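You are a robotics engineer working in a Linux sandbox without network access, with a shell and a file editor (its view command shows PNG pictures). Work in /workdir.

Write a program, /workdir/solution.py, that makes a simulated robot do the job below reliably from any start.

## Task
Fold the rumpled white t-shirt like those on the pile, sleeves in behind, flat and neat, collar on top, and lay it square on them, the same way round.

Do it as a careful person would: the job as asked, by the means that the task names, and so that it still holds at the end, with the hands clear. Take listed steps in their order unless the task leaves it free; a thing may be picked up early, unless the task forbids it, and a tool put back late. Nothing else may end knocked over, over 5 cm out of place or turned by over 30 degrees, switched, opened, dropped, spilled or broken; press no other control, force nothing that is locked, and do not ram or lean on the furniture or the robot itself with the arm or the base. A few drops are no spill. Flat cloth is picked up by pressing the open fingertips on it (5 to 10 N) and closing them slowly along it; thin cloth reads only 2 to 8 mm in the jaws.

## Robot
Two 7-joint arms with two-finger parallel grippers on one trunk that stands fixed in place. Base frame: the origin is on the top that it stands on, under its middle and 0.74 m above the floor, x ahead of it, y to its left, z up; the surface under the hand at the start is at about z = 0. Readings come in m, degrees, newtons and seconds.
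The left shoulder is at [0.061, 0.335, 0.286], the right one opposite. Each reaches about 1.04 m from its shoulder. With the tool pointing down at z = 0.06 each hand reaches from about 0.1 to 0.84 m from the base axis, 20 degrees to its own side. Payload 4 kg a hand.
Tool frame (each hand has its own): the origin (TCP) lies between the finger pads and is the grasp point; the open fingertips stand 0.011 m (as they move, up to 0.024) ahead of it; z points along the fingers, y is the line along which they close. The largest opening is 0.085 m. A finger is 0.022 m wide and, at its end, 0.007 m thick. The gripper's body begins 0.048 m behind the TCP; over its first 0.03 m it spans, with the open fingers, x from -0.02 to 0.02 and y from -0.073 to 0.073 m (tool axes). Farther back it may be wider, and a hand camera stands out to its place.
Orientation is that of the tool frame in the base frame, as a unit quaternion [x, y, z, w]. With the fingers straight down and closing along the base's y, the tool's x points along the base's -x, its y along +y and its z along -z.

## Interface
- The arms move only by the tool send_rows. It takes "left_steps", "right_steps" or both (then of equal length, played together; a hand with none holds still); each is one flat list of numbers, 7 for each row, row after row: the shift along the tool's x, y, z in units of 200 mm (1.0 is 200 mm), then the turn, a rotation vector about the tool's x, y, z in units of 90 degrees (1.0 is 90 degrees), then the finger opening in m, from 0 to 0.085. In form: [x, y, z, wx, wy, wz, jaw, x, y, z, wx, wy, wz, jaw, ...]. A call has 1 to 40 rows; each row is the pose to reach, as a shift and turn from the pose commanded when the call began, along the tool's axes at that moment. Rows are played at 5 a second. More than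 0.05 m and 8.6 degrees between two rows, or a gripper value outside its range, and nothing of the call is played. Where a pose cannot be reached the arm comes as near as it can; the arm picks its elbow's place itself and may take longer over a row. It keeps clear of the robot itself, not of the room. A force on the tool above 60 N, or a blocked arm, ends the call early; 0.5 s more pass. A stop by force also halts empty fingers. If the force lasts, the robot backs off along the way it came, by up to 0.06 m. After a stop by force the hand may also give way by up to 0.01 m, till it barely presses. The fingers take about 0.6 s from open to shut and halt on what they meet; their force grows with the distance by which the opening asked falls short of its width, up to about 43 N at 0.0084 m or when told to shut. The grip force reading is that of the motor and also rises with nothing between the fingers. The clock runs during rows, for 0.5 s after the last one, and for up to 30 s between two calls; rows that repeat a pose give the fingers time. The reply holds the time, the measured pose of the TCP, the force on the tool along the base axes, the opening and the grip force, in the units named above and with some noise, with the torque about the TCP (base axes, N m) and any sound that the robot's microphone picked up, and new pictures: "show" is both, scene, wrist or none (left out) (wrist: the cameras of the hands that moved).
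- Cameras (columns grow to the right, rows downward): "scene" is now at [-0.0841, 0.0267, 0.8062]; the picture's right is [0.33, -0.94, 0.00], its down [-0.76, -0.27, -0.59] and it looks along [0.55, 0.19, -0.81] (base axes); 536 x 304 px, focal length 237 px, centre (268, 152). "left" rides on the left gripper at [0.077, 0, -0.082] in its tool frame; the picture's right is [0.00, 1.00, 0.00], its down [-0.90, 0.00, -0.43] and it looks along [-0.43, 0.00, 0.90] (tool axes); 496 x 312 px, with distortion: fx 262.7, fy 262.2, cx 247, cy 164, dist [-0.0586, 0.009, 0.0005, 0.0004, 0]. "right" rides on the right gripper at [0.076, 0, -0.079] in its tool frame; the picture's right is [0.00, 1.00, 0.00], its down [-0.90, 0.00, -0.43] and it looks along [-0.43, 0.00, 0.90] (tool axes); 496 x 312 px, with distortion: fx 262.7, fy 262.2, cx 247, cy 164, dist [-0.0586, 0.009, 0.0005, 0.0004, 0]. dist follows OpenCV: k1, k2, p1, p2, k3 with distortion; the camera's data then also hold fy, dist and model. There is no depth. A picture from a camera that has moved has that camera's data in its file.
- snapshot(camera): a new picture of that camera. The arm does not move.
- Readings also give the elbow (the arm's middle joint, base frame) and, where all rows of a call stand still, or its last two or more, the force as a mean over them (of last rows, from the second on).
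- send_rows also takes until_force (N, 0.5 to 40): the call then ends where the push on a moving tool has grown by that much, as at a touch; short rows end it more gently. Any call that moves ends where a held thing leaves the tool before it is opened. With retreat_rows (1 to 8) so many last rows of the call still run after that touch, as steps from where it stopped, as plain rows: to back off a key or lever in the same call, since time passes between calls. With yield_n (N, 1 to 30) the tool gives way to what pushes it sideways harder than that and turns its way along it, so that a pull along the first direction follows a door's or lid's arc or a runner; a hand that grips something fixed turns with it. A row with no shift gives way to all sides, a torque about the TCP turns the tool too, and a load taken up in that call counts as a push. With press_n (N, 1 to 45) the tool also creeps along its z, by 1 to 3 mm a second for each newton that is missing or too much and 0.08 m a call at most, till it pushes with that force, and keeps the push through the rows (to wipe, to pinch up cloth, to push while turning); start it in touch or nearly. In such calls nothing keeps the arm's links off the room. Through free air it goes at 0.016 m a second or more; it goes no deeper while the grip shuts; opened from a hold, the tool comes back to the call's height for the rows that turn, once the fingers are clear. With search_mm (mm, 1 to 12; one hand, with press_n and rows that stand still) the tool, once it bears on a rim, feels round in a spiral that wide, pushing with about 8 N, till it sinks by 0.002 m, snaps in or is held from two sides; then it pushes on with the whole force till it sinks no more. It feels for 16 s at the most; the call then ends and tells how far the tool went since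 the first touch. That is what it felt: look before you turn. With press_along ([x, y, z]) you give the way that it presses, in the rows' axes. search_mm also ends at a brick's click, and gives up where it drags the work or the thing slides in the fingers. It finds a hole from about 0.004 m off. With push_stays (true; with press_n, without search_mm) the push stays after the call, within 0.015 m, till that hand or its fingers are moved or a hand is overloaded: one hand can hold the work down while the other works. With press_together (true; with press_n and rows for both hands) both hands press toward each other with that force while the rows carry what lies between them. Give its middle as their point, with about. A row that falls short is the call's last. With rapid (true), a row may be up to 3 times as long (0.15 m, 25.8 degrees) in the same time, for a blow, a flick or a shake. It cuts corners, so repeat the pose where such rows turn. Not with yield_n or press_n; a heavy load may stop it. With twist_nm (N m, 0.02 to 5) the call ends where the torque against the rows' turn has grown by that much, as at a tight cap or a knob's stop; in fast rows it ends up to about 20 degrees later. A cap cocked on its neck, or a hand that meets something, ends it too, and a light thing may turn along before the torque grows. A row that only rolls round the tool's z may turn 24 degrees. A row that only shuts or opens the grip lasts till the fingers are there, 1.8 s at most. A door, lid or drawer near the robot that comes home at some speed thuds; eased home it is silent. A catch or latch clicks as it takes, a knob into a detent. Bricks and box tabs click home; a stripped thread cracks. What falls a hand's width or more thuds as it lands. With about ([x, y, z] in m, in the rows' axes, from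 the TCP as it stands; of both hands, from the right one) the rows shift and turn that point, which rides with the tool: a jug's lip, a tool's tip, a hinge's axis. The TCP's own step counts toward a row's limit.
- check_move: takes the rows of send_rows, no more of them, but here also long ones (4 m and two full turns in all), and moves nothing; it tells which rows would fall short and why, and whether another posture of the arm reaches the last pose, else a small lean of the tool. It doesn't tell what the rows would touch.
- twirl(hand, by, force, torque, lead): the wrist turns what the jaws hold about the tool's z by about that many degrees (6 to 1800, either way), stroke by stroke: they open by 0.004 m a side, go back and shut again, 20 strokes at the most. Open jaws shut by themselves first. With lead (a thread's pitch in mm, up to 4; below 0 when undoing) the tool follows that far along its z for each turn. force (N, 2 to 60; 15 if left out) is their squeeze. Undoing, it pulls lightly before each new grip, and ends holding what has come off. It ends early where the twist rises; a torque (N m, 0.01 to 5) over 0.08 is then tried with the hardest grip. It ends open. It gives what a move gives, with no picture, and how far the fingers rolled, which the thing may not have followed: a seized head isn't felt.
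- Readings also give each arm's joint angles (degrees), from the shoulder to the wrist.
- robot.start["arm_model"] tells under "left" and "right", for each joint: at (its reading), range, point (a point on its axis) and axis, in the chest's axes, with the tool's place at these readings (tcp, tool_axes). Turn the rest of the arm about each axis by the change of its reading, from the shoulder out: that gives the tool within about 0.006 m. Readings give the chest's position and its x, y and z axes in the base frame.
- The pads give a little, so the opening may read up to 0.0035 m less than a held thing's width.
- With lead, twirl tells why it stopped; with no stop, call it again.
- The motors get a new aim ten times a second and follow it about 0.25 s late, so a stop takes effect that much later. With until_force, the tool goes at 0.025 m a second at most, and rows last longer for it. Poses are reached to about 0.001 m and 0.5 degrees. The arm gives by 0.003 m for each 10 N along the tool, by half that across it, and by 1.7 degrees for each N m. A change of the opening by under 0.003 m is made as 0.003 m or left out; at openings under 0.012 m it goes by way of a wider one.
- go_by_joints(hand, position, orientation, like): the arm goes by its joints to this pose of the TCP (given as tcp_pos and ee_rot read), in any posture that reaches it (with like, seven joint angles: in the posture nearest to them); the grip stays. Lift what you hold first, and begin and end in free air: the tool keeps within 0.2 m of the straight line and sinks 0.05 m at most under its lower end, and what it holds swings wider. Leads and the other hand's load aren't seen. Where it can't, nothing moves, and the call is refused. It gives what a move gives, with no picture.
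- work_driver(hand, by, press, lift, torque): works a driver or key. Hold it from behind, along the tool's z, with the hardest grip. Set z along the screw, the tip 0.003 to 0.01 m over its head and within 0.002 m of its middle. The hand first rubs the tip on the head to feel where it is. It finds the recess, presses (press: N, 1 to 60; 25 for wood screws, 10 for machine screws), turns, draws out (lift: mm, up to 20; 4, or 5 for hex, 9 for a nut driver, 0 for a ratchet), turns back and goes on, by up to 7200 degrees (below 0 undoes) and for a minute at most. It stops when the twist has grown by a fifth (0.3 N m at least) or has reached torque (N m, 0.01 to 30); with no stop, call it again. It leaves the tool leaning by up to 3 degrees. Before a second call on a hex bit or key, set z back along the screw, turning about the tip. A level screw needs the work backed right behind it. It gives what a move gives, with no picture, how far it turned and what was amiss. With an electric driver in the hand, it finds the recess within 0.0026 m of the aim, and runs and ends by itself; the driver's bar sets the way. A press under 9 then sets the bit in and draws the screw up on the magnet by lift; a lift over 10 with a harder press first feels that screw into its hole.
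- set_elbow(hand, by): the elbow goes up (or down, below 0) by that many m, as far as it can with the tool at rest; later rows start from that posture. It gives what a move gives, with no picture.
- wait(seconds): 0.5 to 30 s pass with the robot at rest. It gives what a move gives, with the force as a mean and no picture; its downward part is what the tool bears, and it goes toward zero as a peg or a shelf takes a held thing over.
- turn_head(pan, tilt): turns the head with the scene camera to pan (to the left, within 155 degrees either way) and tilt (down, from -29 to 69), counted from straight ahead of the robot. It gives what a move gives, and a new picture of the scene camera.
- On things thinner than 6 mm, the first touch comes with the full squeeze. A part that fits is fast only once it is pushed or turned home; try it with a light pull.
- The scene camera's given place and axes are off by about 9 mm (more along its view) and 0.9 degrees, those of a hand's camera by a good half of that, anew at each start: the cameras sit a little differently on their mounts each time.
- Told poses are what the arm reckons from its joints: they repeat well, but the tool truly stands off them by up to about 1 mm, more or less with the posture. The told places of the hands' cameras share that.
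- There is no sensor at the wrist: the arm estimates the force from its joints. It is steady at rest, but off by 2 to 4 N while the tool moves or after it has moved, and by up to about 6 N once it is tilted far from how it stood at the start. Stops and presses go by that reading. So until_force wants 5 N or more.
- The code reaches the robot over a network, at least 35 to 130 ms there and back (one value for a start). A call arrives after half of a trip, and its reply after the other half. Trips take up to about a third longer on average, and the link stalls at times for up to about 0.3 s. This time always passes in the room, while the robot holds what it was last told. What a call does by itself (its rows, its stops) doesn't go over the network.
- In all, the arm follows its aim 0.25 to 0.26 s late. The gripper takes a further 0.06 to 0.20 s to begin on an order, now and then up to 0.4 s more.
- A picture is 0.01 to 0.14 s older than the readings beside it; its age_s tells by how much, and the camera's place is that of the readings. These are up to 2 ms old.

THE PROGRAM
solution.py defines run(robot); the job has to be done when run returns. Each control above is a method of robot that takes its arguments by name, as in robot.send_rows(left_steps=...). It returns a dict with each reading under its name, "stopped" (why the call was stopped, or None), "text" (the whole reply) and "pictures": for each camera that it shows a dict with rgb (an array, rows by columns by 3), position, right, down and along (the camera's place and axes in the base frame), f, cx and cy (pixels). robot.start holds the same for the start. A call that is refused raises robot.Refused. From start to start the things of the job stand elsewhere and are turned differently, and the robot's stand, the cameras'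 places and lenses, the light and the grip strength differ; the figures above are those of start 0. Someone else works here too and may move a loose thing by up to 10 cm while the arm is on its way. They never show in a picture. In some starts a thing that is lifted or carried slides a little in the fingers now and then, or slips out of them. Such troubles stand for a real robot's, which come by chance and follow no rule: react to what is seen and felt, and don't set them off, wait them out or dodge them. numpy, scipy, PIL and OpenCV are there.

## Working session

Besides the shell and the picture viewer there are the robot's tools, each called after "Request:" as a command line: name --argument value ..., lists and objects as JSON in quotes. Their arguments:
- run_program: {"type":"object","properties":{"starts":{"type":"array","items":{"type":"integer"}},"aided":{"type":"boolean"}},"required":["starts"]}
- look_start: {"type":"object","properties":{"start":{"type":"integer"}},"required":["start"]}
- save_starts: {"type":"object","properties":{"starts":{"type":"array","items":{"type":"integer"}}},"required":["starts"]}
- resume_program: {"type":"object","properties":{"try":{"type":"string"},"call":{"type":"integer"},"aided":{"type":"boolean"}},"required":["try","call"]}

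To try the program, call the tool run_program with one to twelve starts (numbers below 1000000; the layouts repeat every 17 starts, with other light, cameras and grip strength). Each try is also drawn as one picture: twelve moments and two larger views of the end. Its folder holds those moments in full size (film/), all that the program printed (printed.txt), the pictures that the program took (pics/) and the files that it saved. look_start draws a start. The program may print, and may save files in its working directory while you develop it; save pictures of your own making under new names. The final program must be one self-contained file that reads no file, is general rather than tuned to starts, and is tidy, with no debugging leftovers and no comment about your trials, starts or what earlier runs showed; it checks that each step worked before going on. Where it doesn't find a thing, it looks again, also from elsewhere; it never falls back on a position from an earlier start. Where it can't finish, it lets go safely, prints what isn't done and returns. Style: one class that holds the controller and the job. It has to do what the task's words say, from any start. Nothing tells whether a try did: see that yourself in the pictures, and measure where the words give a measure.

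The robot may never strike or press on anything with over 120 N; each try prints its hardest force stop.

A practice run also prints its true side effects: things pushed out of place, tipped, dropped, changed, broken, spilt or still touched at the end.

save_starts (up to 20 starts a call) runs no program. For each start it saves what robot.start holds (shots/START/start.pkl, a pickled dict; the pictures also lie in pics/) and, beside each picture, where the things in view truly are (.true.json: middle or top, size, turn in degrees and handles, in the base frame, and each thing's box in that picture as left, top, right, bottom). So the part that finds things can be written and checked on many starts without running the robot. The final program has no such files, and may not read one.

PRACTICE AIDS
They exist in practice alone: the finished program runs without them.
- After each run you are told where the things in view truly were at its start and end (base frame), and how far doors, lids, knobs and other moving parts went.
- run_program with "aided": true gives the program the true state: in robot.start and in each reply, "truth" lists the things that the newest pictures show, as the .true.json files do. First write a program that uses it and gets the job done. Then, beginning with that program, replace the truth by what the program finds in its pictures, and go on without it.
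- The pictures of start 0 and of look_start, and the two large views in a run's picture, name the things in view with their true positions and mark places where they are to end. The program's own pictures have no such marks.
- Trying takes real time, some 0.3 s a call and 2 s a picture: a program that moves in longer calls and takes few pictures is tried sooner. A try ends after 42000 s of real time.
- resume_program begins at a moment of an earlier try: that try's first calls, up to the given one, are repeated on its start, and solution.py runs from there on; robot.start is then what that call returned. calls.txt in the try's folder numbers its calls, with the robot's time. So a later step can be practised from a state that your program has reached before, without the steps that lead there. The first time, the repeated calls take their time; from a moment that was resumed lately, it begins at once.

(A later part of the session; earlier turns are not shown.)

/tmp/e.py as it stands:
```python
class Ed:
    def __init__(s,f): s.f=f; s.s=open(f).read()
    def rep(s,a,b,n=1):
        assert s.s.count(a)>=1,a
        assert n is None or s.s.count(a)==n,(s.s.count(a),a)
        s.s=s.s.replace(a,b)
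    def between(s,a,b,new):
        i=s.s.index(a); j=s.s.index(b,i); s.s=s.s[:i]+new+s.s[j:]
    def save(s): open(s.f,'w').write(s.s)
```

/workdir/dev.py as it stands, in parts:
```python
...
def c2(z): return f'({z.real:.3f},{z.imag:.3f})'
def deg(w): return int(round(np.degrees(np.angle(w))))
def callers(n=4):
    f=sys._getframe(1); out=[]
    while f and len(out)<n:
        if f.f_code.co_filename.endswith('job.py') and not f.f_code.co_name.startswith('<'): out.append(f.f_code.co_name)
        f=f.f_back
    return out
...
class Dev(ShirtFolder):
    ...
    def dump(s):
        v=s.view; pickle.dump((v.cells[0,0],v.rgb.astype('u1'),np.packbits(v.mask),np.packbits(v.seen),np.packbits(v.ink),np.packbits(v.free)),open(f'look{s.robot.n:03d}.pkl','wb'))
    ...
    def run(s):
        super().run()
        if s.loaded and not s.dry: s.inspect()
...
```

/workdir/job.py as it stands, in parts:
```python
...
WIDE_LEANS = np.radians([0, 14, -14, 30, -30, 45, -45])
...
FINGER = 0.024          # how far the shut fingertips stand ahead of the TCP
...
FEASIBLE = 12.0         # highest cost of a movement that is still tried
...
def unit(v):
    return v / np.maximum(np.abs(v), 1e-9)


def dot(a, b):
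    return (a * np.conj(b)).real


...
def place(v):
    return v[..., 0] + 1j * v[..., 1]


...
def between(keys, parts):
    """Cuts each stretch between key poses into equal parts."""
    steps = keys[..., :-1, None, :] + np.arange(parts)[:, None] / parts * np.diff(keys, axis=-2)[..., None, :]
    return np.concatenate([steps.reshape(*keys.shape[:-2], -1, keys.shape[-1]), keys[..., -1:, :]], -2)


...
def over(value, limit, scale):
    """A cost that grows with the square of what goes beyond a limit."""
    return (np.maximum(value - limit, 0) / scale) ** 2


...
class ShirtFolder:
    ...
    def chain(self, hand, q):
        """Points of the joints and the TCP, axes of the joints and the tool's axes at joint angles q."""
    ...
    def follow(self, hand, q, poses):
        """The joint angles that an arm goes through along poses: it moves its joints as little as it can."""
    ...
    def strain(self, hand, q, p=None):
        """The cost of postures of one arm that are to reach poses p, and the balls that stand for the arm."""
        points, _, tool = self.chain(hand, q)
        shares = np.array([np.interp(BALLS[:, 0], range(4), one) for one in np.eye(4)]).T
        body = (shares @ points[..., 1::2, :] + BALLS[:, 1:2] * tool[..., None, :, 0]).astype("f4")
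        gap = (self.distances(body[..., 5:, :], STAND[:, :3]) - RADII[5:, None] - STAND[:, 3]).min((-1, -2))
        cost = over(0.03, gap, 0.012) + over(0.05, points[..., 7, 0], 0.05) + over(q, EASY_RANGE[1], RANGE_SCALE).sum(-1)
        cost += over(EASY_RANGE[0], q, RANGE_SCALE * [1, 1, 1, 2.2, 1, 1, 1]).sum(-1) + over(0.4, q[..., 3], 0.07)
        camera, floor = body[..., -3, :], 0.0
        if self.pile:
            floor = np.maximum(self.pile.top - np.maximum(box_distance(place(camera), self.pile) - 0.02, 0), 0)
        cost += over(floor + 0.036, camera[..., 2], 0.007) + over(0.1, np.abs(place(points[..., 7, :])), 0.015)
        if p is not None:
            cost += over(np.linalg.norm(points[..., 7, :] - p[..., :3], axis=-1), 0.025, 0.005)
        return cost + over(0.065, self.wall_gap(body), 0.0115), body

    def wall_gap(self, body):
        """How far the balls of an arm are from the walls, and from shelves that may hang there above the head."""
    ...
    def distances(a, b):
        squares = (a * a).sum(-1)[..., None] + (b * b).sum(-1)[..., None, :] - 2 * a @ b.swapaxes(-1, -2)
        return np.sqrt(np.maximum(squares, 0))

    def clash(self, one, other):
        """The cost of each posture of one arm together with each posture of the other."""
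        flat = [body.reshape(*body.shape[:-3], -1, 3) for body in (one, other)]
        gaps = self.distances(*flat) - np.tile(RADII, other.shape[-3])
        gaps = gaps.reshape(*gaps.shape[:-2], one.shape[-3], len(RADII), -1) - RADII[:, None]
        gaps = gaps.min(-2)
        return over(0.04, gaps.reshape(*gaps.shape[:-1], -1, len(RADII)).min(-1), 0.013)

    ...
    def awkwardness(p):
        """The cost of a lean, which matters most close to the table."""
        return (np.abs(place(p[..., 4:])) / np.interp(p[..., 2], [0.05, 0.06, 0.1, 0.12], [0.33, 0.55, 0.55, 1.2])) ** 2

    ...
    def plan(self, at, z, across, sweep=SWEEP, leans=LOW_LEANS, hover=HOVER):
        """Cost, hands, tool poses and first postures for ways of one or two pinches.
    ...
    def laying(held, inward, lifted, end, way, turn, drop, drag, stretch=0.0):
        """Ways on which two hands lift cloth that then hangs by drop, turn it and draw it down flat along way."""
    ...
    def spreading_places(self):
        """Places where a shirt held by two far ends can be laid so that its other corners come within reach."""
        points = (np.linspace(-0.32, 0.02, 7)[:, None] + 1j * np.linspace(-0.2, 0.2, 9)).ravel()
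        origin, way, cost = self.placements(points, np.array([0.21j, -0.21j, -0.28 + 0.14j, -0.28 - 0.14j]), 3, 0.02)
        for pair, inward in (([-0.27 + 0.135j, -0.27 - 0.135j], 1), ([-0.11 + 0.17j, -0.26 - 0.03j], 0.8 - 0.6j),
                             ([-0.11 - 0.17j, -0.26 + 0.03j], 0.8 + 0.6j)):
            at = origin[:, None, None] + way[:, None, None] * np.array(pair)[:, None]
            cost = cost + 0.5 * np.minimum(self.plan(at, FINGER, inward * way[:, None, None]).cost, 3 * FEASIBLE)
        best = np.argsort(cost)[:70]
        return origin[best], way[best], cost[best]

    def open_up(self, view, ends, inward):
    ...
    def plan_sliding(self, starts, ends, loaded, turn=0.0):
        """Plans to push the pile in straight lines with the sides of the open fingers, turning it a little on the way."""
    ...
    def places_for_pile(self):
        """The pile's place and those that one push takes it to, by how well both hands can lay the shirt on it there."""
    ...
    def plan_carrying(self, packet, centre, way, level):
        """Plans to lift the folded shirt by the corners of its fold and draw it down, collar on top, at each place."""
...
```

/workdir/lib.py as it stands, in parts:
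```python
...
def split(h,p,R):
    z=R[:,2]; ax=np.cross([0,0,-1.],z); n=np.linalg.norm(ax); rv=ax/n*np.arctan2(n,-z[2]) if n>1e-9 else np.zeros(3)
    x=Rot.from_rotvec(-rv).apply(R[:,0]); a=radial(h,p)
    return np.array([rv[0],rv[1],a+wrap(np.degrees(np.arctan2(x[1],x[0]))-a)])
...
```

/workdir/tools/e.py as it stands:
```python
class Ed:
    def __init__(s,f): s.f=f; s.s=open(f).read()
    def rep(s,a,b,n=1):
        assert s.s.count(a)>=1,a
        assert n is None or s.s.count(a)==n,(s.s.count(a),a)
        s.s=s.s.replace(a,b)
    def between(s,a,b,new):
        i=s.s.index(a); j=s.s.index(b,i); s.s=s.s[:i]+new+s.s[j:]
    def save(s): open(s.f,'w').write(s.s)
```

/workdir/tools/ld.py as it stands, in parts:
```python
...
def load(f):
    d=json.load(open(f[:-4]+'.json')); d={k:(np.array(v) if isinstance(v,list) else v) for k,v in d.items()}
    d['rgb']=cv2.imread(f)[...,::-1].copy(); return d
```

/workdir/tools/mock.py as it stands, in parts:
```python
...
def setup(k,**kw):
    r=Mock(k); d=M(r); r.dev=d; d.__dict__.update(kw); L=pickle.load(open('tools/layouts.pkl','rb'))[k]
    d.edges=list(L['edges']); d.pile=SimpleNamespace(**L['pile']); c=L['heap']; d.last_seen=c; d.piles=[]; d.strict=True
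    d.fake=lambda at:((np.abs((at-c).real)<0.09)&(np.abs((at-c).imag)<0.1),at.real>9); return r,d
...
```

View /workdir/view/m9.png

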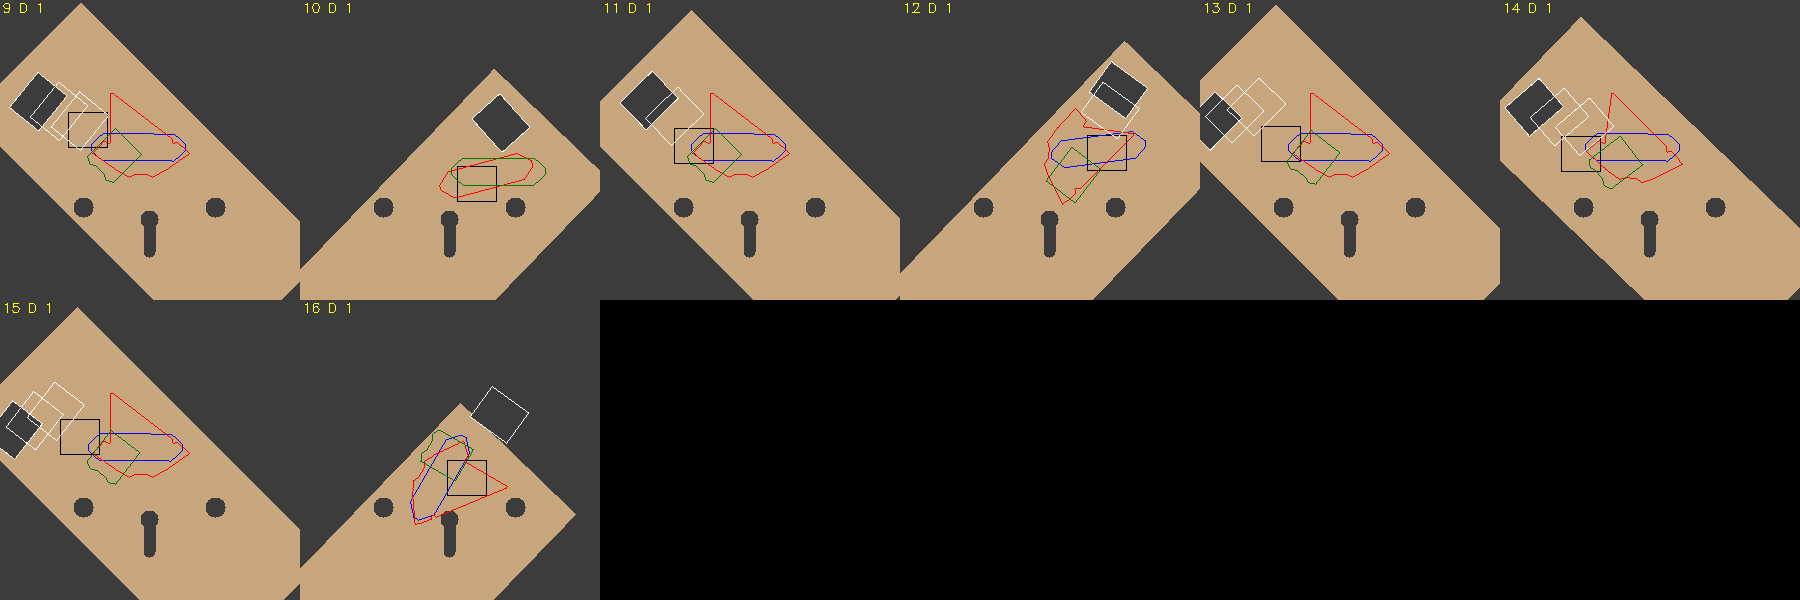

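```bash
cd /workdir; cut -c1-250 view/mockA.txt | grep -v audit | uniq -c; for d in runs/*_start{16,33,50,67,84}; do [ -f $d/log.txt ] && echo $d $(grep edges $d/log.txt | tail -1); done; cat > tools/why.py <<'E'
import sys; sys.path[:0]=['/workdir','/workdir/tools']
from mock import *
def explain(d,ch):
    bodies=[];qs=[]
    for h,keys,q0 in zip(ch.hands,ch.poses,ch.postures):
        way=between(keys,4); q=d.follow(h,q0,way); c,b=d.strain(h,q,way); bodies.append(b)
        i=c.argmax(); pts=d.chain(h,q)[0]
        gap=(d.distances(b[...,5:,:],STAND[:,:3])-RADII[5:,None]-STAND[:,3]).min((-1,-2))
        print(h,'strain',np.round(c[::2]).astype(int).tolist(),'at',i,'q',np.degrees(q[i]*d.senses[h]).round().astype(int).tolist(),'wall %.3f stand %.3f'%(d.wall_gap(b)[i],gap[i]),'pose',way[i].round(2)[:6],'awk',d.awkwardness(keys).round(1))
    if len(bodies)==2: print('clash',np.round(d.clash(bodies[0][:,None],bodies[1][:,None])[::2,0,0]).astype(int).tolist())
if __name__=='__main__':
    r,d=setup(int(sys.argv[1]),shape='D',face=1); n=[0]; H=d.handle
    def handle(ch,*a,**k):
        print('cost',ch.cost,file=sys.stderr)
        with contextlib.redirect_stdout(sys.stderr): explain(d,ch)
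        n[0]+=1
        if n[0]>=int(sys.argv[2]): sys.exit()
        who=callers(1)[0]; return H(ch,*a,**k)
    d.handle=handle
    with contextlib.redirect_stdout(io.StringIO()): d.run()
E
python3 tools/why.py 10 2
```

```text
runs/010_start16 edges [(44, 0.374, False), (134, 1.067, True), (-136, 0.448, True), (-46, 0.698, False)]
runs/013_start16
runs/011_start33 edges [(46, 0.366, False), (136, 1.047, True), (-134, 0.438, True), (-44, 0.458, False)]cost 1.78965634104208
right strain [0, 0, 0, 0, 0, 0, 0, 0, 0, 0, 0, 0, 0, 0, 1, 0, 0] at 28 q [-6, 30, -11, 137, 1, 22, -32] wall 0.175 stand 0.148 pose [ 0.28 -0.42  0.04  0.26 -0.17 -0.05] awk [0.  1.2 0.  0.1 0.2 0.4 1.2 0.3 0. ]
cost 18.86679915072278
right strain [0, 0, 0, 0, 2, 1, 0, 0, 0, 0, 0, 0, 1, 0, 0, 0, 0] at 8 q [-13, 3, 7, 95, 0, 97, -41] wall 0.048 stand 0.170 pose [ 0.32 -0.36  0.36  0.61 -0.24  0.03] awk [0.1 1.2 0.  0.  0.  0.1 0.3 1.2 0. ]
left strain [0, 0, 0, 0, 0, 0, 0, 0, 0, 24, 3, 3, 4, 5, 5, 5, 5] at 18 q [-110, 14, 18, 116, -4, 51, 34] wall 0.345 stand 0.004 pose [ 0.03 -0.02  0.2  -2.16  0.    0.  ] awk [0.  0.3 0.  0.  0.  0.  0.  0.  0. ]
clash [0, 0, 0, 0, 0, 0, 0, 0, 0, 0, 0, 0, 0, 0, 0, 0, 0]
```

```bash
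cd /workdir; ps aux | grep mock | head -3; cat view/mockA.txt | cut -c1-250| grep -v audit | uniq -c; python3 - <<'E'
import pickle
L=pickle.load(open('tools/layouts.pkl','rb'))
n,d,w=L[16]['edges'][3]; L[16]['edges'][3]=(n,0.698,w); pickle.dump(L,open('tools/layouts.pkl','wb'))
import sys; sys.path[:0]=['/workdir','/workdir/tools']
from mock import *
r,d=setup(10)
o,w,c=d.spreading_places()
ends=np.array([0.272-0.380j,0.168+0.015j]); line=unit(ends[0]-ends[1]); inward=np.array([-line,line])
turn = 1j * w / line * np.sign(dot(1j * w, line) + 1e-6)
p=d.plan(*d.laying(ends,inward,np.full(len(o),ends.mean()),o,w,turn,0.29,0.07))
for i in range(0,70,2): print(c2(o[i]),deg(w[i]),round(c[i],1),deg(turn[i]),round(p.cost[i],1))
E
```

```text
agent     2340  0.0  0.0   4320  2660 ?        S    02:51   0:00 grep mock
(0.164,0.046) 135 0.5 -60 422.9
(0.134,0.031) 135 1.4 -60 183.3
(0.095,0.015) 150 1.5 -45 252.0
(0.121,0.061) 142 1.9 -52 65.0
(0.071,-0.003) 158 2.0 -37 313.2
(0.179,0.059) 128 2.0 -67 1000.0
(0.065,-0.021) 165 2.2 -30 545.4
(0.134,0.014) 128 2.3 -67 121.8
(0.091,-0.014) 142 2.9 -52 308.1
(0.164,-0.166) -135 3.0 30 1000.0
(0.166,-0.121) -142 3.4 23 1000.0
(0.194,-0.136) -135 3.4 30 1000.0
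(0.138,-0.289) -112 3.8 53 19.0
(0.046,-0.070) 172 4.0 -22 1000.0
(0.346,-0.181) -45 4.2 -60 200.2
(0.065,-0.069) -165 4.3 0 168.8
(0.135,0.025) 120 4.6 -75 1000.0
(0.361,0.089) 53 4.6 38 31.8
(0.370,-0.150) -30 4.9 -45 67.9
(0.315,0.085) 60 5.1 45 20.4
(0.005,-0.024) -165 5.3 0 85.9
(0.076,-0.031) -142 5.7 23 198.4
(0.156,-0.280) -105 5.8 60 23.0
(0.061,-0.050) -173 5.9 -7 114.6
(0.026,-0.072) -158 6.1 8 1000.0
(-0.014,-0.020) -173 6.2 -7 700.8
(0.361,-0.179) -53 6.3 -67 558.6
(0.000,-0.075) 180 6.7 -15 1000.0
(0.346,-0.194) -53 7.0 -67 554.9
(0.331,0.044) 53 7.4 38 20.7
(0.149,-0.194) -128 7.5 38 1000.0
(-0.004,-0.012) -158 7.8 8 110.4
(0.153,-0.244) -112 8.5 53 33.4
(-0.010,-0.090) -150 9.0 15 1000.0
(0.165,-0.175) -120 10.0 45 1000.0
```

```bash
cd /workdir; cat > /tmp/ed.py <<'E'
import sys; sys.path.insert(0,'tools')
from e import Ed
e=Ed('job.py')
e.rep('''        best = np.argsort(cost)[:70]
        return origin[best], way[best], cost[best]
''','''        at = origin[:, None, None] + way[:, None, None] * (np.array([[0.2j], [-0.2j]]) + [-0.36, 0])
        descent = self.plan(at, FINGER + np.array([0.315, 0.008]), 1j * way[:, None, None]).cost
        best = np.argsort(cost + descent + over(descent, 0.7 * FEASIBLE, 1))[:70]
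        return origin[best], way[best], cost[best]
''')
e.rep("-0.28 - 0.14j]), 3, 0.02)","-0.28 - 0.14j]), 5, 0.02)")
e.save()
E
python3 /tmp/ed.py; python3 - <<'E'
import sys; sys.path[:0]=['/workdir','/workdir/tools']
from mock import *
r,d=setup(10)
t=time.time(); o,w,c=d.spreading_places(); print(time.time()-t)
ends=np.array([0.272-0.380j,0.168+0.015j]); line=unit(ends[0]-ends[1]); inward=np.array([-line,line])
turn = 1j * w / line * np.sign(dot(1j * w, line) + 1e-6)
p=d.plan(*d.laying(ends,inward,np.full(len(o),ends.mean()),o,w,turn,0.29,0.07))
at = o[:, None, None] + w[:, None, None] * (np.array([[0.2j], [-0.2j]]) + [-0.36, 0])
de = d.plan(at, FINGER + np.array([0.315, 0.008]), 1j * w[:, None, None]).cost
for i in range(0,40,2): print(c2(o[i]),deg(w[i]),round(c[i],1),deg(turn[i]),round(de[i],1),round(p.cost[i],1))
E
cat view/mockA.txt | cut -c1-250| grep -v audit | uniq -c
```

```text
4.414149045944214
(0.151,0.031) 142 1.5 -52 5.3 98.8
(0.125,0.000) 150 2.0 -45 7.0 232.0
(0.297,0.094) 68 6.1 53 7.6 22.3
(0.080,-0.015) 150 1.8 -45 10.3 260.4
(0.315,0.085) 60 5.1 45 9.7 20.4
(0.331,0.044) 53 7.4 38 9.7 20.7
(0.156,-0.280) -105 5.8 60 10.5 23.0
(0.065,-0.045) -150 5.5 15 11.0 474.4
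(0.076,-0.031) -142 5.7 23 11.4 198.4
(0.005,-0.015) -150 7.4 15 13.2 158.7
(0.285,0.040) 60 14.7 45 12.8 27.2
(0.071,0.012) 158 2.5 -37 14.0 264.2
(0.056,-0.048) 158 3.4 -37 14.1 287.2
(0.150,-0.220) -120 11.6 45 14.4 45.6
(0.086,-0.063) 158 3.4 -37 15.2 1000.0
(0.267,0.034) 68 21.6 53 14.4 31.1
(0.091,-0.014) 142 2.9 -52 16.1 308.1
(0.120,-0.265) -120 7.1 45 16.2 36.7
(0.349,-0.117) -22 16.1 -37 16.2 71.9
(0.164,0.046) 135 0.5 -60 17.5 422.9
```

```bash
cd /workdir; python3 - <<'E'
import sys; sys.path[:0]=['/workdir','/workdir/tools']
from why import *
r,d=setup(10)
o,w,c=d.spreading_places()
ends=np.array([0.272-0.380j,0.168+0.015j]); line=unit(ends[0]-ends[1]); inward=np.array([-line,line])
turn = 1j * w / line * np.sign(dot(1j * w, line) + 1e-6)
p=d.plan(*d.laying(ends,inward,np.full(len(o),ends.mean()),o,w,turn,0.29,0.07))
for i in (0,1,2,4):
  print(c2(o[i]),deg(w[i]),p.cost[i]); explain(d,SimpleNamespace(**{k:v[i] for k,v in vars(p).items()}))
E
cat view/mockA.txt | cut -c1-250| grep -v audit | uniq -c; ls -lt view/mock*D1.txt | head -4
```

```text
(0.151,0.031) 142 98.76734368109014
right strain [0, 0, 0, 4, 1, 1, 4, 1, 0, 5, 122, 11, 11, 11, 14, 11, 5] at 20 q [-37, -45, 101, 154, 54, 33, 80] wall 0.141 stand 0.005 pose [ 0.07 -0.16  0.06 -0.65  0.29 -0.22] awk [0.  1.2 0.  0.2 0.2 0.4 0.3 0.3 0. ]
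left strain [0, 0, 0, 0, 0, 0, 0, 0, 0, 0, 0, 0, 0, 0, 1, 0, 0] at 28 q [-34, 29, 1, 137, 1, 23, 5] wall 0.544 stand 0.138 pose [ 0.25  0.21  0.04 -0.65 -0.14  0.11] awk [0.  0.  0.  0.  0.1 0.  0.3 0.3 0. ]
clash [0, 0, 0, 0, 0, 0, 0, 0, 0, 0, 0, 0, 0, 0, 0, 0, 0]
(0.121,0.031) 142 145.4703254246791
right strain [0, 0, 0, 4, 1, 1, 2, 0, 0, 42, 193, 17, 20, 26, 34, 34, 29] at 20 q [-103, -11, 195, 166, 0, 2, 132] wall 0.095 stand -0.027 pose [ 0.04 -0.16  0.06 -0.65  0.29 -0.22] awk [0.  1.2 0.  0.1 0.2 0.4 0.3 0.  0. ]
left strain [0, 0, 0, 0, 0, 0, 0, 0, 0, 0, 0, 0, 1, 0, 0, 0, 0] at 24 q [-36, 31, 0, 137, 1, 22, 1] wall 0.537 stand 0.144 pose [ 0.25  0.19  0.03 -0.65 -0.14  0.11] awk [0.  0.  0.  0.  0.  0.1 0.3 1.2 0.1]
clash [0, 0, 0, 0, 0, 0, 0, 0, 0, 0, 0, 0, 0, 0, 0, 0, 0]
(0.125,0.000) 150 231.96215825305345
right strain [0, 0, 0, 4, 1, 7, 0, 0, 0, 9, 313, 13, 10, 8, 9, 5, 4] at 20 q [-30, -27, 86, 159, 35, 17, 120] wall 0.079 stand -0.020 pose [ 0.07 -0.2   0.06 -0.52  0.48 -0.28] awk [0.  1.2 0.  0.2 0.  1.  1.2 1.2 0. ]
left strain [0, 0, 0, 0, 0, 0, 0, 0, 0, 0, 0, 0, 0, 0, 0, 0, 0] at 0 q [-71, 19, 0, 123, 0, 38, -86] wall 0.437 stand 0.089 pose [0.17 0.02 0.12 0.26 0.   0.  ] awk [0.  0.  0.  0.  0.  0.1 1.2 1.2 0.1]
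clash [0, 0, 0, 0, 0, 0, 0, 0, 0, 0, 0, 0, 0, 0, 0, 0, 0]
(0.297,0.094) 68 22.306651982591
right strain [0, 0, 0, 0, 2, 0, 0, 0, 0, 0, 0, 0, 0, 0, 0, 0, 0] at 8 q [-11, 2, 5, 95, 0, 97, -37] wall 0.049 stand 0.170 pose [ 0.32 -0.36  0.36  0.53 -0.24  0.03] awk [0.  1.2 0.  0.  0.  0.  0.  0.  0. ]
left strain [0, 0, 0, 0, 0, 1, 1, 1, 3, 25, 7, 8, 5, 2, 1, 1, 0] at 18 q [-70, 18, -33, 109, 12, 61, 4] wall 0.320 stand 0.010 pose [ 0.03 -0.02  0.2  -1.96  0.03  0.08] awk [0.  0.3 0.  0.  0.  0.1 1.2 2.9 0.2]
clash [0, 0, 0, 0, 0, 0, 0, 0, 0, 0, 0, 0, 0, 0, 0, 0, 0]
      1 costs [('_out', '0.3'), ('n_up', '4.3'), ('down', '4.6'), ('down', '1.3'), ('ides', '0.1'), ('ides', '0.2'), ('half', '1.7'), ('PUSH', '0.0'), ('arry', '3.4'), ('PUSH', '5.0'), ('PUSH', '1.6')]
      1 == 0 D 1 cpu 57 sim 378 active 76 carries 8 max 12.0
      1 costs [('_out', '0.1'), ('n_up', '1.2'), ('down', '4.0'), ('down', '2.7'), ('ides', '1.2'), ('ides', '0.9'), ('half', '2.0'), ('PUSH', '4.1'), ('arry', '12.0'), ('PUSH', '1.6')]
      1 == 1 D 1 cpu 56 sim 352 active 82 carries 8 max 14.6
      1 costs [('_out', '0.3'), ('n_up', '2.4'), ('down', '1.3'), ('down', '1.3'), ('ides', '0.1'), ('ides', '0.2'), ('half', '1.7'), ('PUSH', '0.0'), ('arry', '2.0'), ('PUSH', '3.7'), ('PUSH', '1.6')]
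      1 == 2 D 1 cpu 55 sim 350 active 75 carries 8 max 4.9
      1 costs [('_out', '0.1'), ('n_up', '0.6'), ('down', '1.1'), ('down', '1.5'), ('ides', '0.0'), ('ides', '1.4'), ('half', '0.8'), ('PUSH', '2.7'), ('arry', '2.9'), ('PUSH', '1.6'), ('PUSH', '1.6')]
      1 == 3 D 1 cpu 51 sim 361 active 73 carries 8 max 2.0
      1 costs [('_out', '2.1'), ('n_up', '16.0'), ('n_up', '16.1'), ('n_up', '15.6'), ('_out', '4.1'), ('n_up', '8.7'), ('down', '4.8'), ('down', '2.1'), ('ides', '3.8'), ('ides', '2.0'), ('half', '2.7'), ('arry', '1.9')]
      1 == 4 D 1 cpu 59 sim 406 active 86 carries 12 max 15.2
      3    trying again: the arms cannot do that there
      1 costs [('_out', '0.3'), ('n_up', '0.5'), ('down', '1.6'), ('down', '2.3'), ('ides', '0.0'), ('ides', '1.9'), ('half', '6.5'), ('arry', '5.9'), ('PUSH', '0.0'), ('arry', '3.8'), ('PUSH', '1.6')]
      1 == 5 D 1 cpu 50 sim 356 active 81 carries 9 max 6.0
      1 costs [('_out', '0.5'), ('n_up', '8.2'), ('down', '4.3'), ('down', '5.8'), ('ides', '1.7'), ('ides', '2.6'), ('half', '4.3'), ('PUSH', '0.0'), ('arry', '4.0'), ('PUSH', '1.6'), ('PUSH', '1.6')]
      1 == 6 D 1 cpu 49 sim 385 active 78 carries 8 max 10.1
      1 costs [('_out', '0.5'), ('n_up', '4.3'), ('down', '10.5'), ('ides', '0.0'), ('ides', '1.9'), ('half', '5.5'), ('arry', '9.4'), ('arry', '7.4'), ('arry', '6.9'), ('arry', '6.9'), ('arry', '6.9'), ('arry', '6.9'), ('arry', '6.9'), ('arry', '6.9'), ('ar
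      1 == 7 D 1 cpu 197 sim 1485 active 410 carries 45 max 10.1
      3    starting over: the folded shirt could not be taken to the pile
      1    not done: the shirt could not be folded neatly
      1 costs [('_out', '0.3'), ('n_up', '0.9'), ('down', '1.1'), ('down', '2.8'), ('ides', '0.0'), ('ides', '2.2'), ('half', '7.1'), ('arry', '7.6')]
      1 == 8 D 1 cpu 51 sim 307 active 73 carries 8 max 7.6
-rw-r--r-- 1 agent agent  21113 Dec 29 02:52 view/mock8D1.txt
-rw-r--r-- 1 agent agent 113072 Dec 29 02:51 view/mock7D1.txt
-rw-r--r-- 1 agent agent  19302 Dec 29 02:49 view/mock16D1.txt
-rw-r--r-- 1 agent agent  28747 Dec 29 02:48 view/mock15D1.txt
```

```bash
cd /workdir; grep -h "HANDLE open_up" runs/017_start{55,61}/log.txt | cut -c1-200; grep -h -E "CHECK|REFUSED|STOP" runs/01[567]_start*/log.txt | cut -c1-200 | sort | uniq -c | sort -rn | head -12; grep -E "HANDLE|PUSH|SLIDE|packet" view/mock7D1.txt | head -14 | cut -c1-200
```

```text
HANDLE open_up cost 3.3 total 6.9 {'right': ['(0.239,-0.424)', 21, '(0.553,-0.071)', 54, 0], 'left': ['(0.304,-0.013)', 0, '(0.259,0.223)', 54, 21]}
HANDLE open_up cost 3.4 total 7.1 {'right': ['(0.227,-0.439)', 21, '(0.544,-0.062)', 36, 0], 'left': ['(0.172,-0.054)', 0, '(0.268,0.214)', 36, 21]}
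HANDLE open_up cost 2.5 total 6.0 {'right': ['(0.284,-0.406)', 10, '(0.549,-0.067)', 36, 0], 'left': ['(0.221,-0.005)', 0, '(0.263,0.219)', 36, 21]}
     62   REFUSED go_by_joints it found no way there; nothing moved
      1 [79] t=161.6 real=5 go_by_joints travel<watch<look<spread_out STOP=stopped (right hand): the arm was blocked; the commanded pose is now the measured one
      1 [141] t=408.7 real=205 24 move<handle<fold<fold_in_half STOP=stopped in row 19 (right hand): the held thing left the tool; the commanded pose is now the measured one
      1   CHECK left hand would fall short: row 11 (row 11: the arm would meet the robot's body; short by 0.007 m and 2.0 degrees; another posture of the arm reaches the last pose)
HANDLE draw_out cost 0.5 total -1.9 {'left': ['(0.405,0.424)', 0, '(0.133,-0.047)', -92, 0]}
HANDLE open_up cost 4.3 total 6.7 {'right': ['(0.138,-0.044)', 0, '(0.306,-0.056)', 15, 0], 'left': ['(0.494,0.157)', 0, '(0.596,0.234)', 15, 10]}
HANDLE lay_face_down cost 10.5 total 23.9 {'right': ['(0.239,0.034)', 0, '(0.061,0.109)', -119, 0], 'left': ['(0.272,0.282)', 31, '(0.265,-0.048)', -119, 0]}
HANDLE fold_sides cost 0.0 total 0.0 {'left': ['(0.459,0.209)', 0, '(0.398,0.256)', 0, 0], 'right': ['(0.358,-0.049)', 0, '(0.186,0.067)', 0, 0]}
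HANDLE fold_sides cost 1.9 total 1.9 {'left': ['(0.259,0.363)', 20, '(0.318,0.317)', 0, 10], 'right': ['(0.035,0.200)', 10, '(0.192,0.063)', 0, 10]}
HANDLE fold_in_half cost 5.5 total 5.5 {'right': ['(0.307,0.330)', 0, '(0.108,0.071)', 0, 0], 'left': ['(0.415,0.246)', 10, '(0.216,-0.012)', 0, 10]}
packet 0.217x0.189 fill 0.96 (0.190,0.066) -128
HANDLE carry cost 9.4 total 26.8 {'left': ['(0.291,0.090)', 14, '(0.233,-0.032)', -22, 0], 'right': ['(0.188,0.169)', 0, '(0.167,0.083)', -22, 14]}
packet 0.223x0.188 fill 1.00 (0.285,0.075) 30
HANDLE carry cost 7.4 total 25.4 {'right': ['(0.181,0.089)', 13, '(0.179,0.051)', 7, 14], 'left': ['(0.245,-0.022)', 13, '(0.260,-0.054)', 7, 14]}
packet 0.223x0.188 fill 1.00 (0.300,0.060) 38
HANDLE carry cost 6.9 total 24.9 {'right': ['(0.195,0.060)', 14, '(0.179,0.051)', 0, 14], 'left': ['(0.273,-0.042)', 14, '(0.260,-0.054)', 0, 14]}
packet 0.223x0.188 fill 1.00 (0.300,0.060) 38
HANDLE carry cost 6.9 total 24.9 {'right': ['(0.195,0.060)', 14, '(0.179,0.051)', 0, 14], 'left': ['(0.273,-0.042)', 14, '(0.260,-0.054)', 0, 14]}
```

```bash
cd /workdir; cat tools/refused.py | head -30; for d in runs/01[567]_start*; do n=$(grep -c REFUSED $d/log.txt); [ $n -gt 0 ] && echo $d $n && grep -B2 -m1 REFUSED $d/log.txt | cut -c1-200; done; grep -B3 "CHECK" runs/01[567]_start*/log.txt | cut -c1-220; grep -h "HANDLE" runs/017_start*/log.txt | python3 -c "
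import sys,re
for l in sys.stdin:
    for x,y in re.findall(r'\(([-\d.]+),([-\d.]+)\)',l):
        if abs(complex(float(x),float(y)))<0.125: print(l.split()[1],x,y)"
```

```text
import sys,re; sys.path[:0]=['/workdir/tools']
from rp import *
np.set_printoptions(linewidth=200,suppress=True)
run=sys.argv[1]
for d in sorted(glob.glob(f'runs/{run}_*')):
    k=int(d.split('start')[1]); L=open(d+'/log.txt').read().split('\n'); q={h:None for h in HANDS}; last=None; pend=[]
    for i,l in enumerate(L):
        m=re.match(r'     ([lr]) .*? q(\[.*?\])',l)
        if m:
            h={'l':'left','r':'right'}[m[1]]; new=eval(m[2])
            if 'go_by' in L[i-1] and any(p==h for p in pend): print('      then',h,q[h],'->',new,'other',q[OTHER[h]],L[i-1].split()[4][7:30]); pend=[]
            q[h]=new
        if 'REFUSED' in l:
            h=re.search(r'the (\w+) hand',L[i+1])[1]; key=(h,tuple(np.round(np.array((q['left'] or [0])+(q['right'] or [0]))/5)))
            ctx=[x for x in L[max(0,i-3):i] if x.startswith(('HANDLE','   audit'))]
            if key!=last: print(k,'REF',h,q[h],'other',q[OTHER[h]],[c[:90] for c in ctx][-1:])
            last=key; pend=[h]
runs/017_start51 18
[46] t=131.0 real=7 go_by_joints travel<watch<look<spread_out
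     r [0.188, 0.154, 0.3] F[-1.3, -2.6, -0.7] w0.0853 g0.0 q[74, 27, -2, 72, 1, 81, -1]
  REFUSED go_by_joints it found no way there; nothing moved
runs/017_start52 4
pairs 
HANDLE draw_out cost 1.4 total -5.6 {'left': ['(0.220,0.213)', 21, '(0.498,0.282)', 30, 0]}
  REFUSED go_by_joints it found no way there; nothing moved
runs/017_start53 14
[31] t=90.2 real=13 go_by_joints travel<watch<look<spread_out
     l [0.325, 0.105, 0.457] F[1.1, -1.3, 0.0] w0.0296 g0.0 q[39, -9, 0, 90, -1, 80, 1]
  REFUSED go_by_joints it found no way there; nothing moved
runs/017_start59 1
pairs 
HANDLE draw_out cost 0.3 total -6.1 {'right': ['(0.376,-0.181)', 0, '(0.332,-0.378)', -59, 9]}
  REFUSED go_by_joints it found no way there; nothing moved
runs/017_start60 2
[48] t=127.9 real=14 go_by_joints travel<watch<look<spread_out
     l [0.315, 0.035, 0.457] F[-2.2, -3.1, -1.5] w0.0304 g0.2 q[37, -3, -11, 85, -1, 79, 1] UNLIKE [49, -3, 0, 85, 0, 79, 0]
  REFUSED go_by_joints it found no way there; nothing moved
runs/017_start61 1
[74] t=253.9 real=10 1 move<watch<look<spread_out
     r [0.298, -0.024, 0.467] F[-0.2, 1.3, -0.3] w0.0853 g0.0 q[55, 4, 3, 74, 0, 92, 0]
  REFUSED go_by_joints it found no way there; nothing moved
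runs/017_start64 22
[5] t=12.4 real=5 turn_head pan_round<find_table<run
edges [(45, 1.02, False), (135, 0.325, False), (-135, 0.76, True), (-45, 0.5, True)]
  REFUSED go_by_joints it found no way there; nothing moved
runs/017_start61/log.txt-[106] t=347.3 real=5 1 move<approach<handle<fold
runs/017_start61/log.txt-     l [0.343, 0.12, 0.126] F[0.1, 1.0, 0.4] w0.0305 g0.0 q[29, 14, -10, 139, 32, 7, 145]
runs/017_start61/log.txt-     r [0.432, 0.05, 0.125] F[1.4, 0.9, -0.3] w0.03 g0.1 q[34, 42, -20, 83, 16, 58, -92]
runs/017_start61/log.txt:  CHECK left hand would fall short: row 11 (row 11: the arm would meet the robot's body; short by 0.007 m and 2.0 degrees; another posture of the arm reaches the last pose)
lay_face_down 0.064 -0.093
lay_face_down 0.106 -0.027
lay_face_down 0.073 -0.051grep: runs/015_start0/log.txt: No such file or directory
bash: [: -gt: unary operator expected
grep: runs/016_start35/log.txt: No such file or directory
bash: [: -gt: unary operator expected
```

```bash
cd /workdir; sed -n '/^\[106\]/,/^\[112\]/p' runs/017_start61/log.txt | cut -c1-200; grep -B1 '^\[10[3-5]\]' runs/017_start61/log.txt | grep HANDLE;  grep -h -E "REFUSED" runs/018_start*/log.txt | cut -c1-200 | sort | uniq -c; for s in 55 61; do grep -A16 "HANDLE open_up" runs/017_start$s/log.txt | grep -A2 " move<handle" | cut -c1-170; done
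```

```text
[106] t=347.3 real=5 1 move<approach<handle<fold
     l [0.343, 0.12, 0.126] F[0.1, 1.0, 0.4] w0.0305 g0.0 q[29, 14, -10, 139, 32, 7, 145]
     r [0.432, 0.05, 0.125] F[1.4, 0.9, -0.3] w0.03 g0.1 q[34, 42, -20, 83, 16, 58, -92]
  CHECK left hand would fall short: row 11 (row 11: the arm would meet the robot's body; short by 0.007 m and 2.0 degrees; another posture of the arm reaches the last pose)
trying again: the arms would fall short
   audit ['let_go', 'recovering', 'fold_in_half']: left 1.8@1 right 0.0@0 clash 0.0@0 of 2
[108] t=348.6 real=4 2 move<let_go<recovering<fold_in_half
     l [0.343, 0.12, 0.126] F[0.1, 1.0, 0.3] w0.0505 g0.0 q[29, 14, -10, 139, 32, 7, 145]
   audit ['let_go', 'recovering', 'fold_in_half']: left 1.8@0 right 0.0@0 clash 0.0@0 of 2
[109] t=349.9 real=5 2 move<let_go<recovering<fold_in_half
     r [0.432, 0.05, 0.125] F[1.4, 0.8, -0.4] w0.05 g0.0 q[34, 42, -20, 83, 16, 58, -92]
   audit ['travel', 'watch', 'look']: left 1.8@0 right 0.0@0 clash 0.0@0 of 25
[110] t=358.7 real=28 go_by_joints travel<watch<look<fold_in_half
     l [0.34, 0.254, 0.18] F[-0.4, 0.3, 0.0] w0.0505 g0.0 q[18, 8, 3, 125, -1, 48, 1]
[111] t=364.1 real=18 go_by_joints travel<watch<look<fold_in_half
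     r [0.31, -0.035, 0.467] F[-0.1, 2.3, -1.2] w0.05 g0.1 q[44, 4, -6, 73, 1, 93, 0] UNLIKE [50, 4, 0, 74, 0, 93, 0]
[112] t=365.3 real=5 1 move<watch<look<fold_in_half
[50] t=141.5 real=225 36 move<handle<open_up<spread_out
     l [0.279, 0.245, 0.131] F[-0.6, -0.6, 1.7] w0.0304 g0.2 q[21, 14, 8, 132, -10, 44, -20]
     r [0.575, -0.05, 0.132] F[0.6, -1.1, -0.1] w0.0301 g0.0 q[34, 46, 12, 70, -10, 64, 1]
--
[85] t=274.7 real=366 34 move<handle<open_up<spread_out
     l [0.29, 0.235, 0.129] F[-0.5, -0.6, 0.3] w0.0304 g0.0 q[50, 17, 6, 132, 24, 44, 42]
     r [0.564, -0.04, 0.13] F[-0.4, -2.2, -1.5] w0.0301 g0.1 q[24, 46, -12, 71, 10, 64, 9]
[47] t=140.1 real=226 33 move<handle<open_up<spread_out
     l [0.283, 0.241, 0.132] F[2.1, -0.6, 0.5] w0.03 g0.0 q[22, 13, 11, 132, -13, 43, -30]
     r [0.571, -0.045, 0.13] F[-1.8, 0.3, -0.9] w0.0305 g0.2 q[24, 47, -10, 70, 8, 64, 2]
```

```bash
cd /workdir; cat > /tmp/ed.py <<'E'
import sys; sys.path.insert(0,'tools')
from e import Ed
e=Ed('job.py')
e.rep('''        cost += over(floor + 0.036, camera[..., 2], 0.007) + over(0.1, np.abs(place(points[..., 7, :])), 0.015)
''','''        from_trunk = np.hypot(np.abs(place(points[..., 7, :])), np.maximum(points[..., 7, 2] - 0.12, 0))
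        cost += over(floor + 0.036, camera[..., 2], 0.007) + over(0.1, from_trunk, 0.015)
''')
e.save()
E
python3 /tmp/ed.py; python3 - <<'E'
import sys; sys.path[:0]=['/workdir','/workdir/tools']
from why import *
r,d=setup(7)
pile=d.pile; print(c2(pile.centre),deg(pile.way))
C,K=d.places_for_pile()
for c,k in list(zip(C,K))[:6]:
    at = np.array([c])[:, None, None] + pile.way * (np.array([[0.065j], [-0.065j]]) + [0.13, -0.108])
    a=d.plan(at, pile.top + np.array([0.25, 0.04]), pile.way, 0.012, WIDE_LEANS, 0.18).cost
    h=np.array([pile.centre]); g=np.array([c])
    print(c2(c),c2((c-pile.centre)/pile.way),round(k,1),a.round(1),d.plan_sliding(h,g,False).cost.round(1),d.plan_sliding(g,h,True).cost.round(1))
pk=SimpleNamespace(centre=0.3+0.06j,way=np.exp(1j*np.radians(38)),length=0.223,width=0.188,level=0); pk.front=pk.way
p=d.plan_carrying(pk,C[:8],pile.way,pile.top); print(p.cost.round(1))
explain(d,SimpleNamespace(**{k:v[p.cost.argmin()] for k,v in vars(p).items()}))
g=C[:1]; p=d.plan_sliding(g,h,True); explain(d,SimpleNamespace(**{k:v[0] for k,v in vars(p).items()}))
E
```

```text
(0.466,0.739) -44
(0.549,0.482) (0.238,-0.127) 15.5 [9.] [0.] [7.]
(0.195,0.458) (0.000,-0.390) 81.6 [78.8] [0.1] [1000.]
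(0.223,0.487) (0.000,-0.350) 89.5 [86.9] [0.1] [1000.]
(0.167,0.430) (0.000,-0.430) 99.7 [83.9] [0.6] [1000.]
(0.140,0.401) (0.000,-0.470) 154.5 [82.] [1.2] [1000.]
(0.562,0.444) (0.274,-0.146) 405.9 [2.1] [0.] [28.1]
[  62.6 1000.  1000.  1000.   128.2   62.3 1000.  1000. ]
left strain [27, 32, 52, 29, 10, 1, 4, 6, 10, 12, 16, 17, 17, 17, 17, 14, 12] at 7 q [-79, -16, 28, 141, 47, 30, -202] wall 0.271 stand 0.110 pose [ 0.29  0.13  0.23  1.91  0.39 -0.28] awk [0.  0.5 0.2 0.  0.1 0.  0.  0.  0. ]
right strain [3, 0, 0, 0, 0, 0, 0, 0, 0, 0, 0, 0, 0, 0, 0, 0, 0] at 0 q [64, 16, -28, 117, 28, 52, -110] wall 0.047 stand 0.210 pose [ 0.27 -0.04  0.18  2.23 -0.15  0.19] awk [0.  0.5 0.  0.2 0.4 0.8 2.  2.  0.4]
clash [4, 2, 1, 0, 1, 1, 0, 0, 0, 0, 0, 0, 0, 0, 0, 0, 0]
left strain [7, 6, 6, 2, 0, 0, 0, 0, 0, 0, 0] at 0 q [-6, 59, 0, 41, 16, 98, 42] wall 0.035 stand 0.426 pose [ 0.64  0.35  0.17 -0.84 -0.28  0.31] awk [0.1 1.6 1.6 1.6 1.6 0.1]
```

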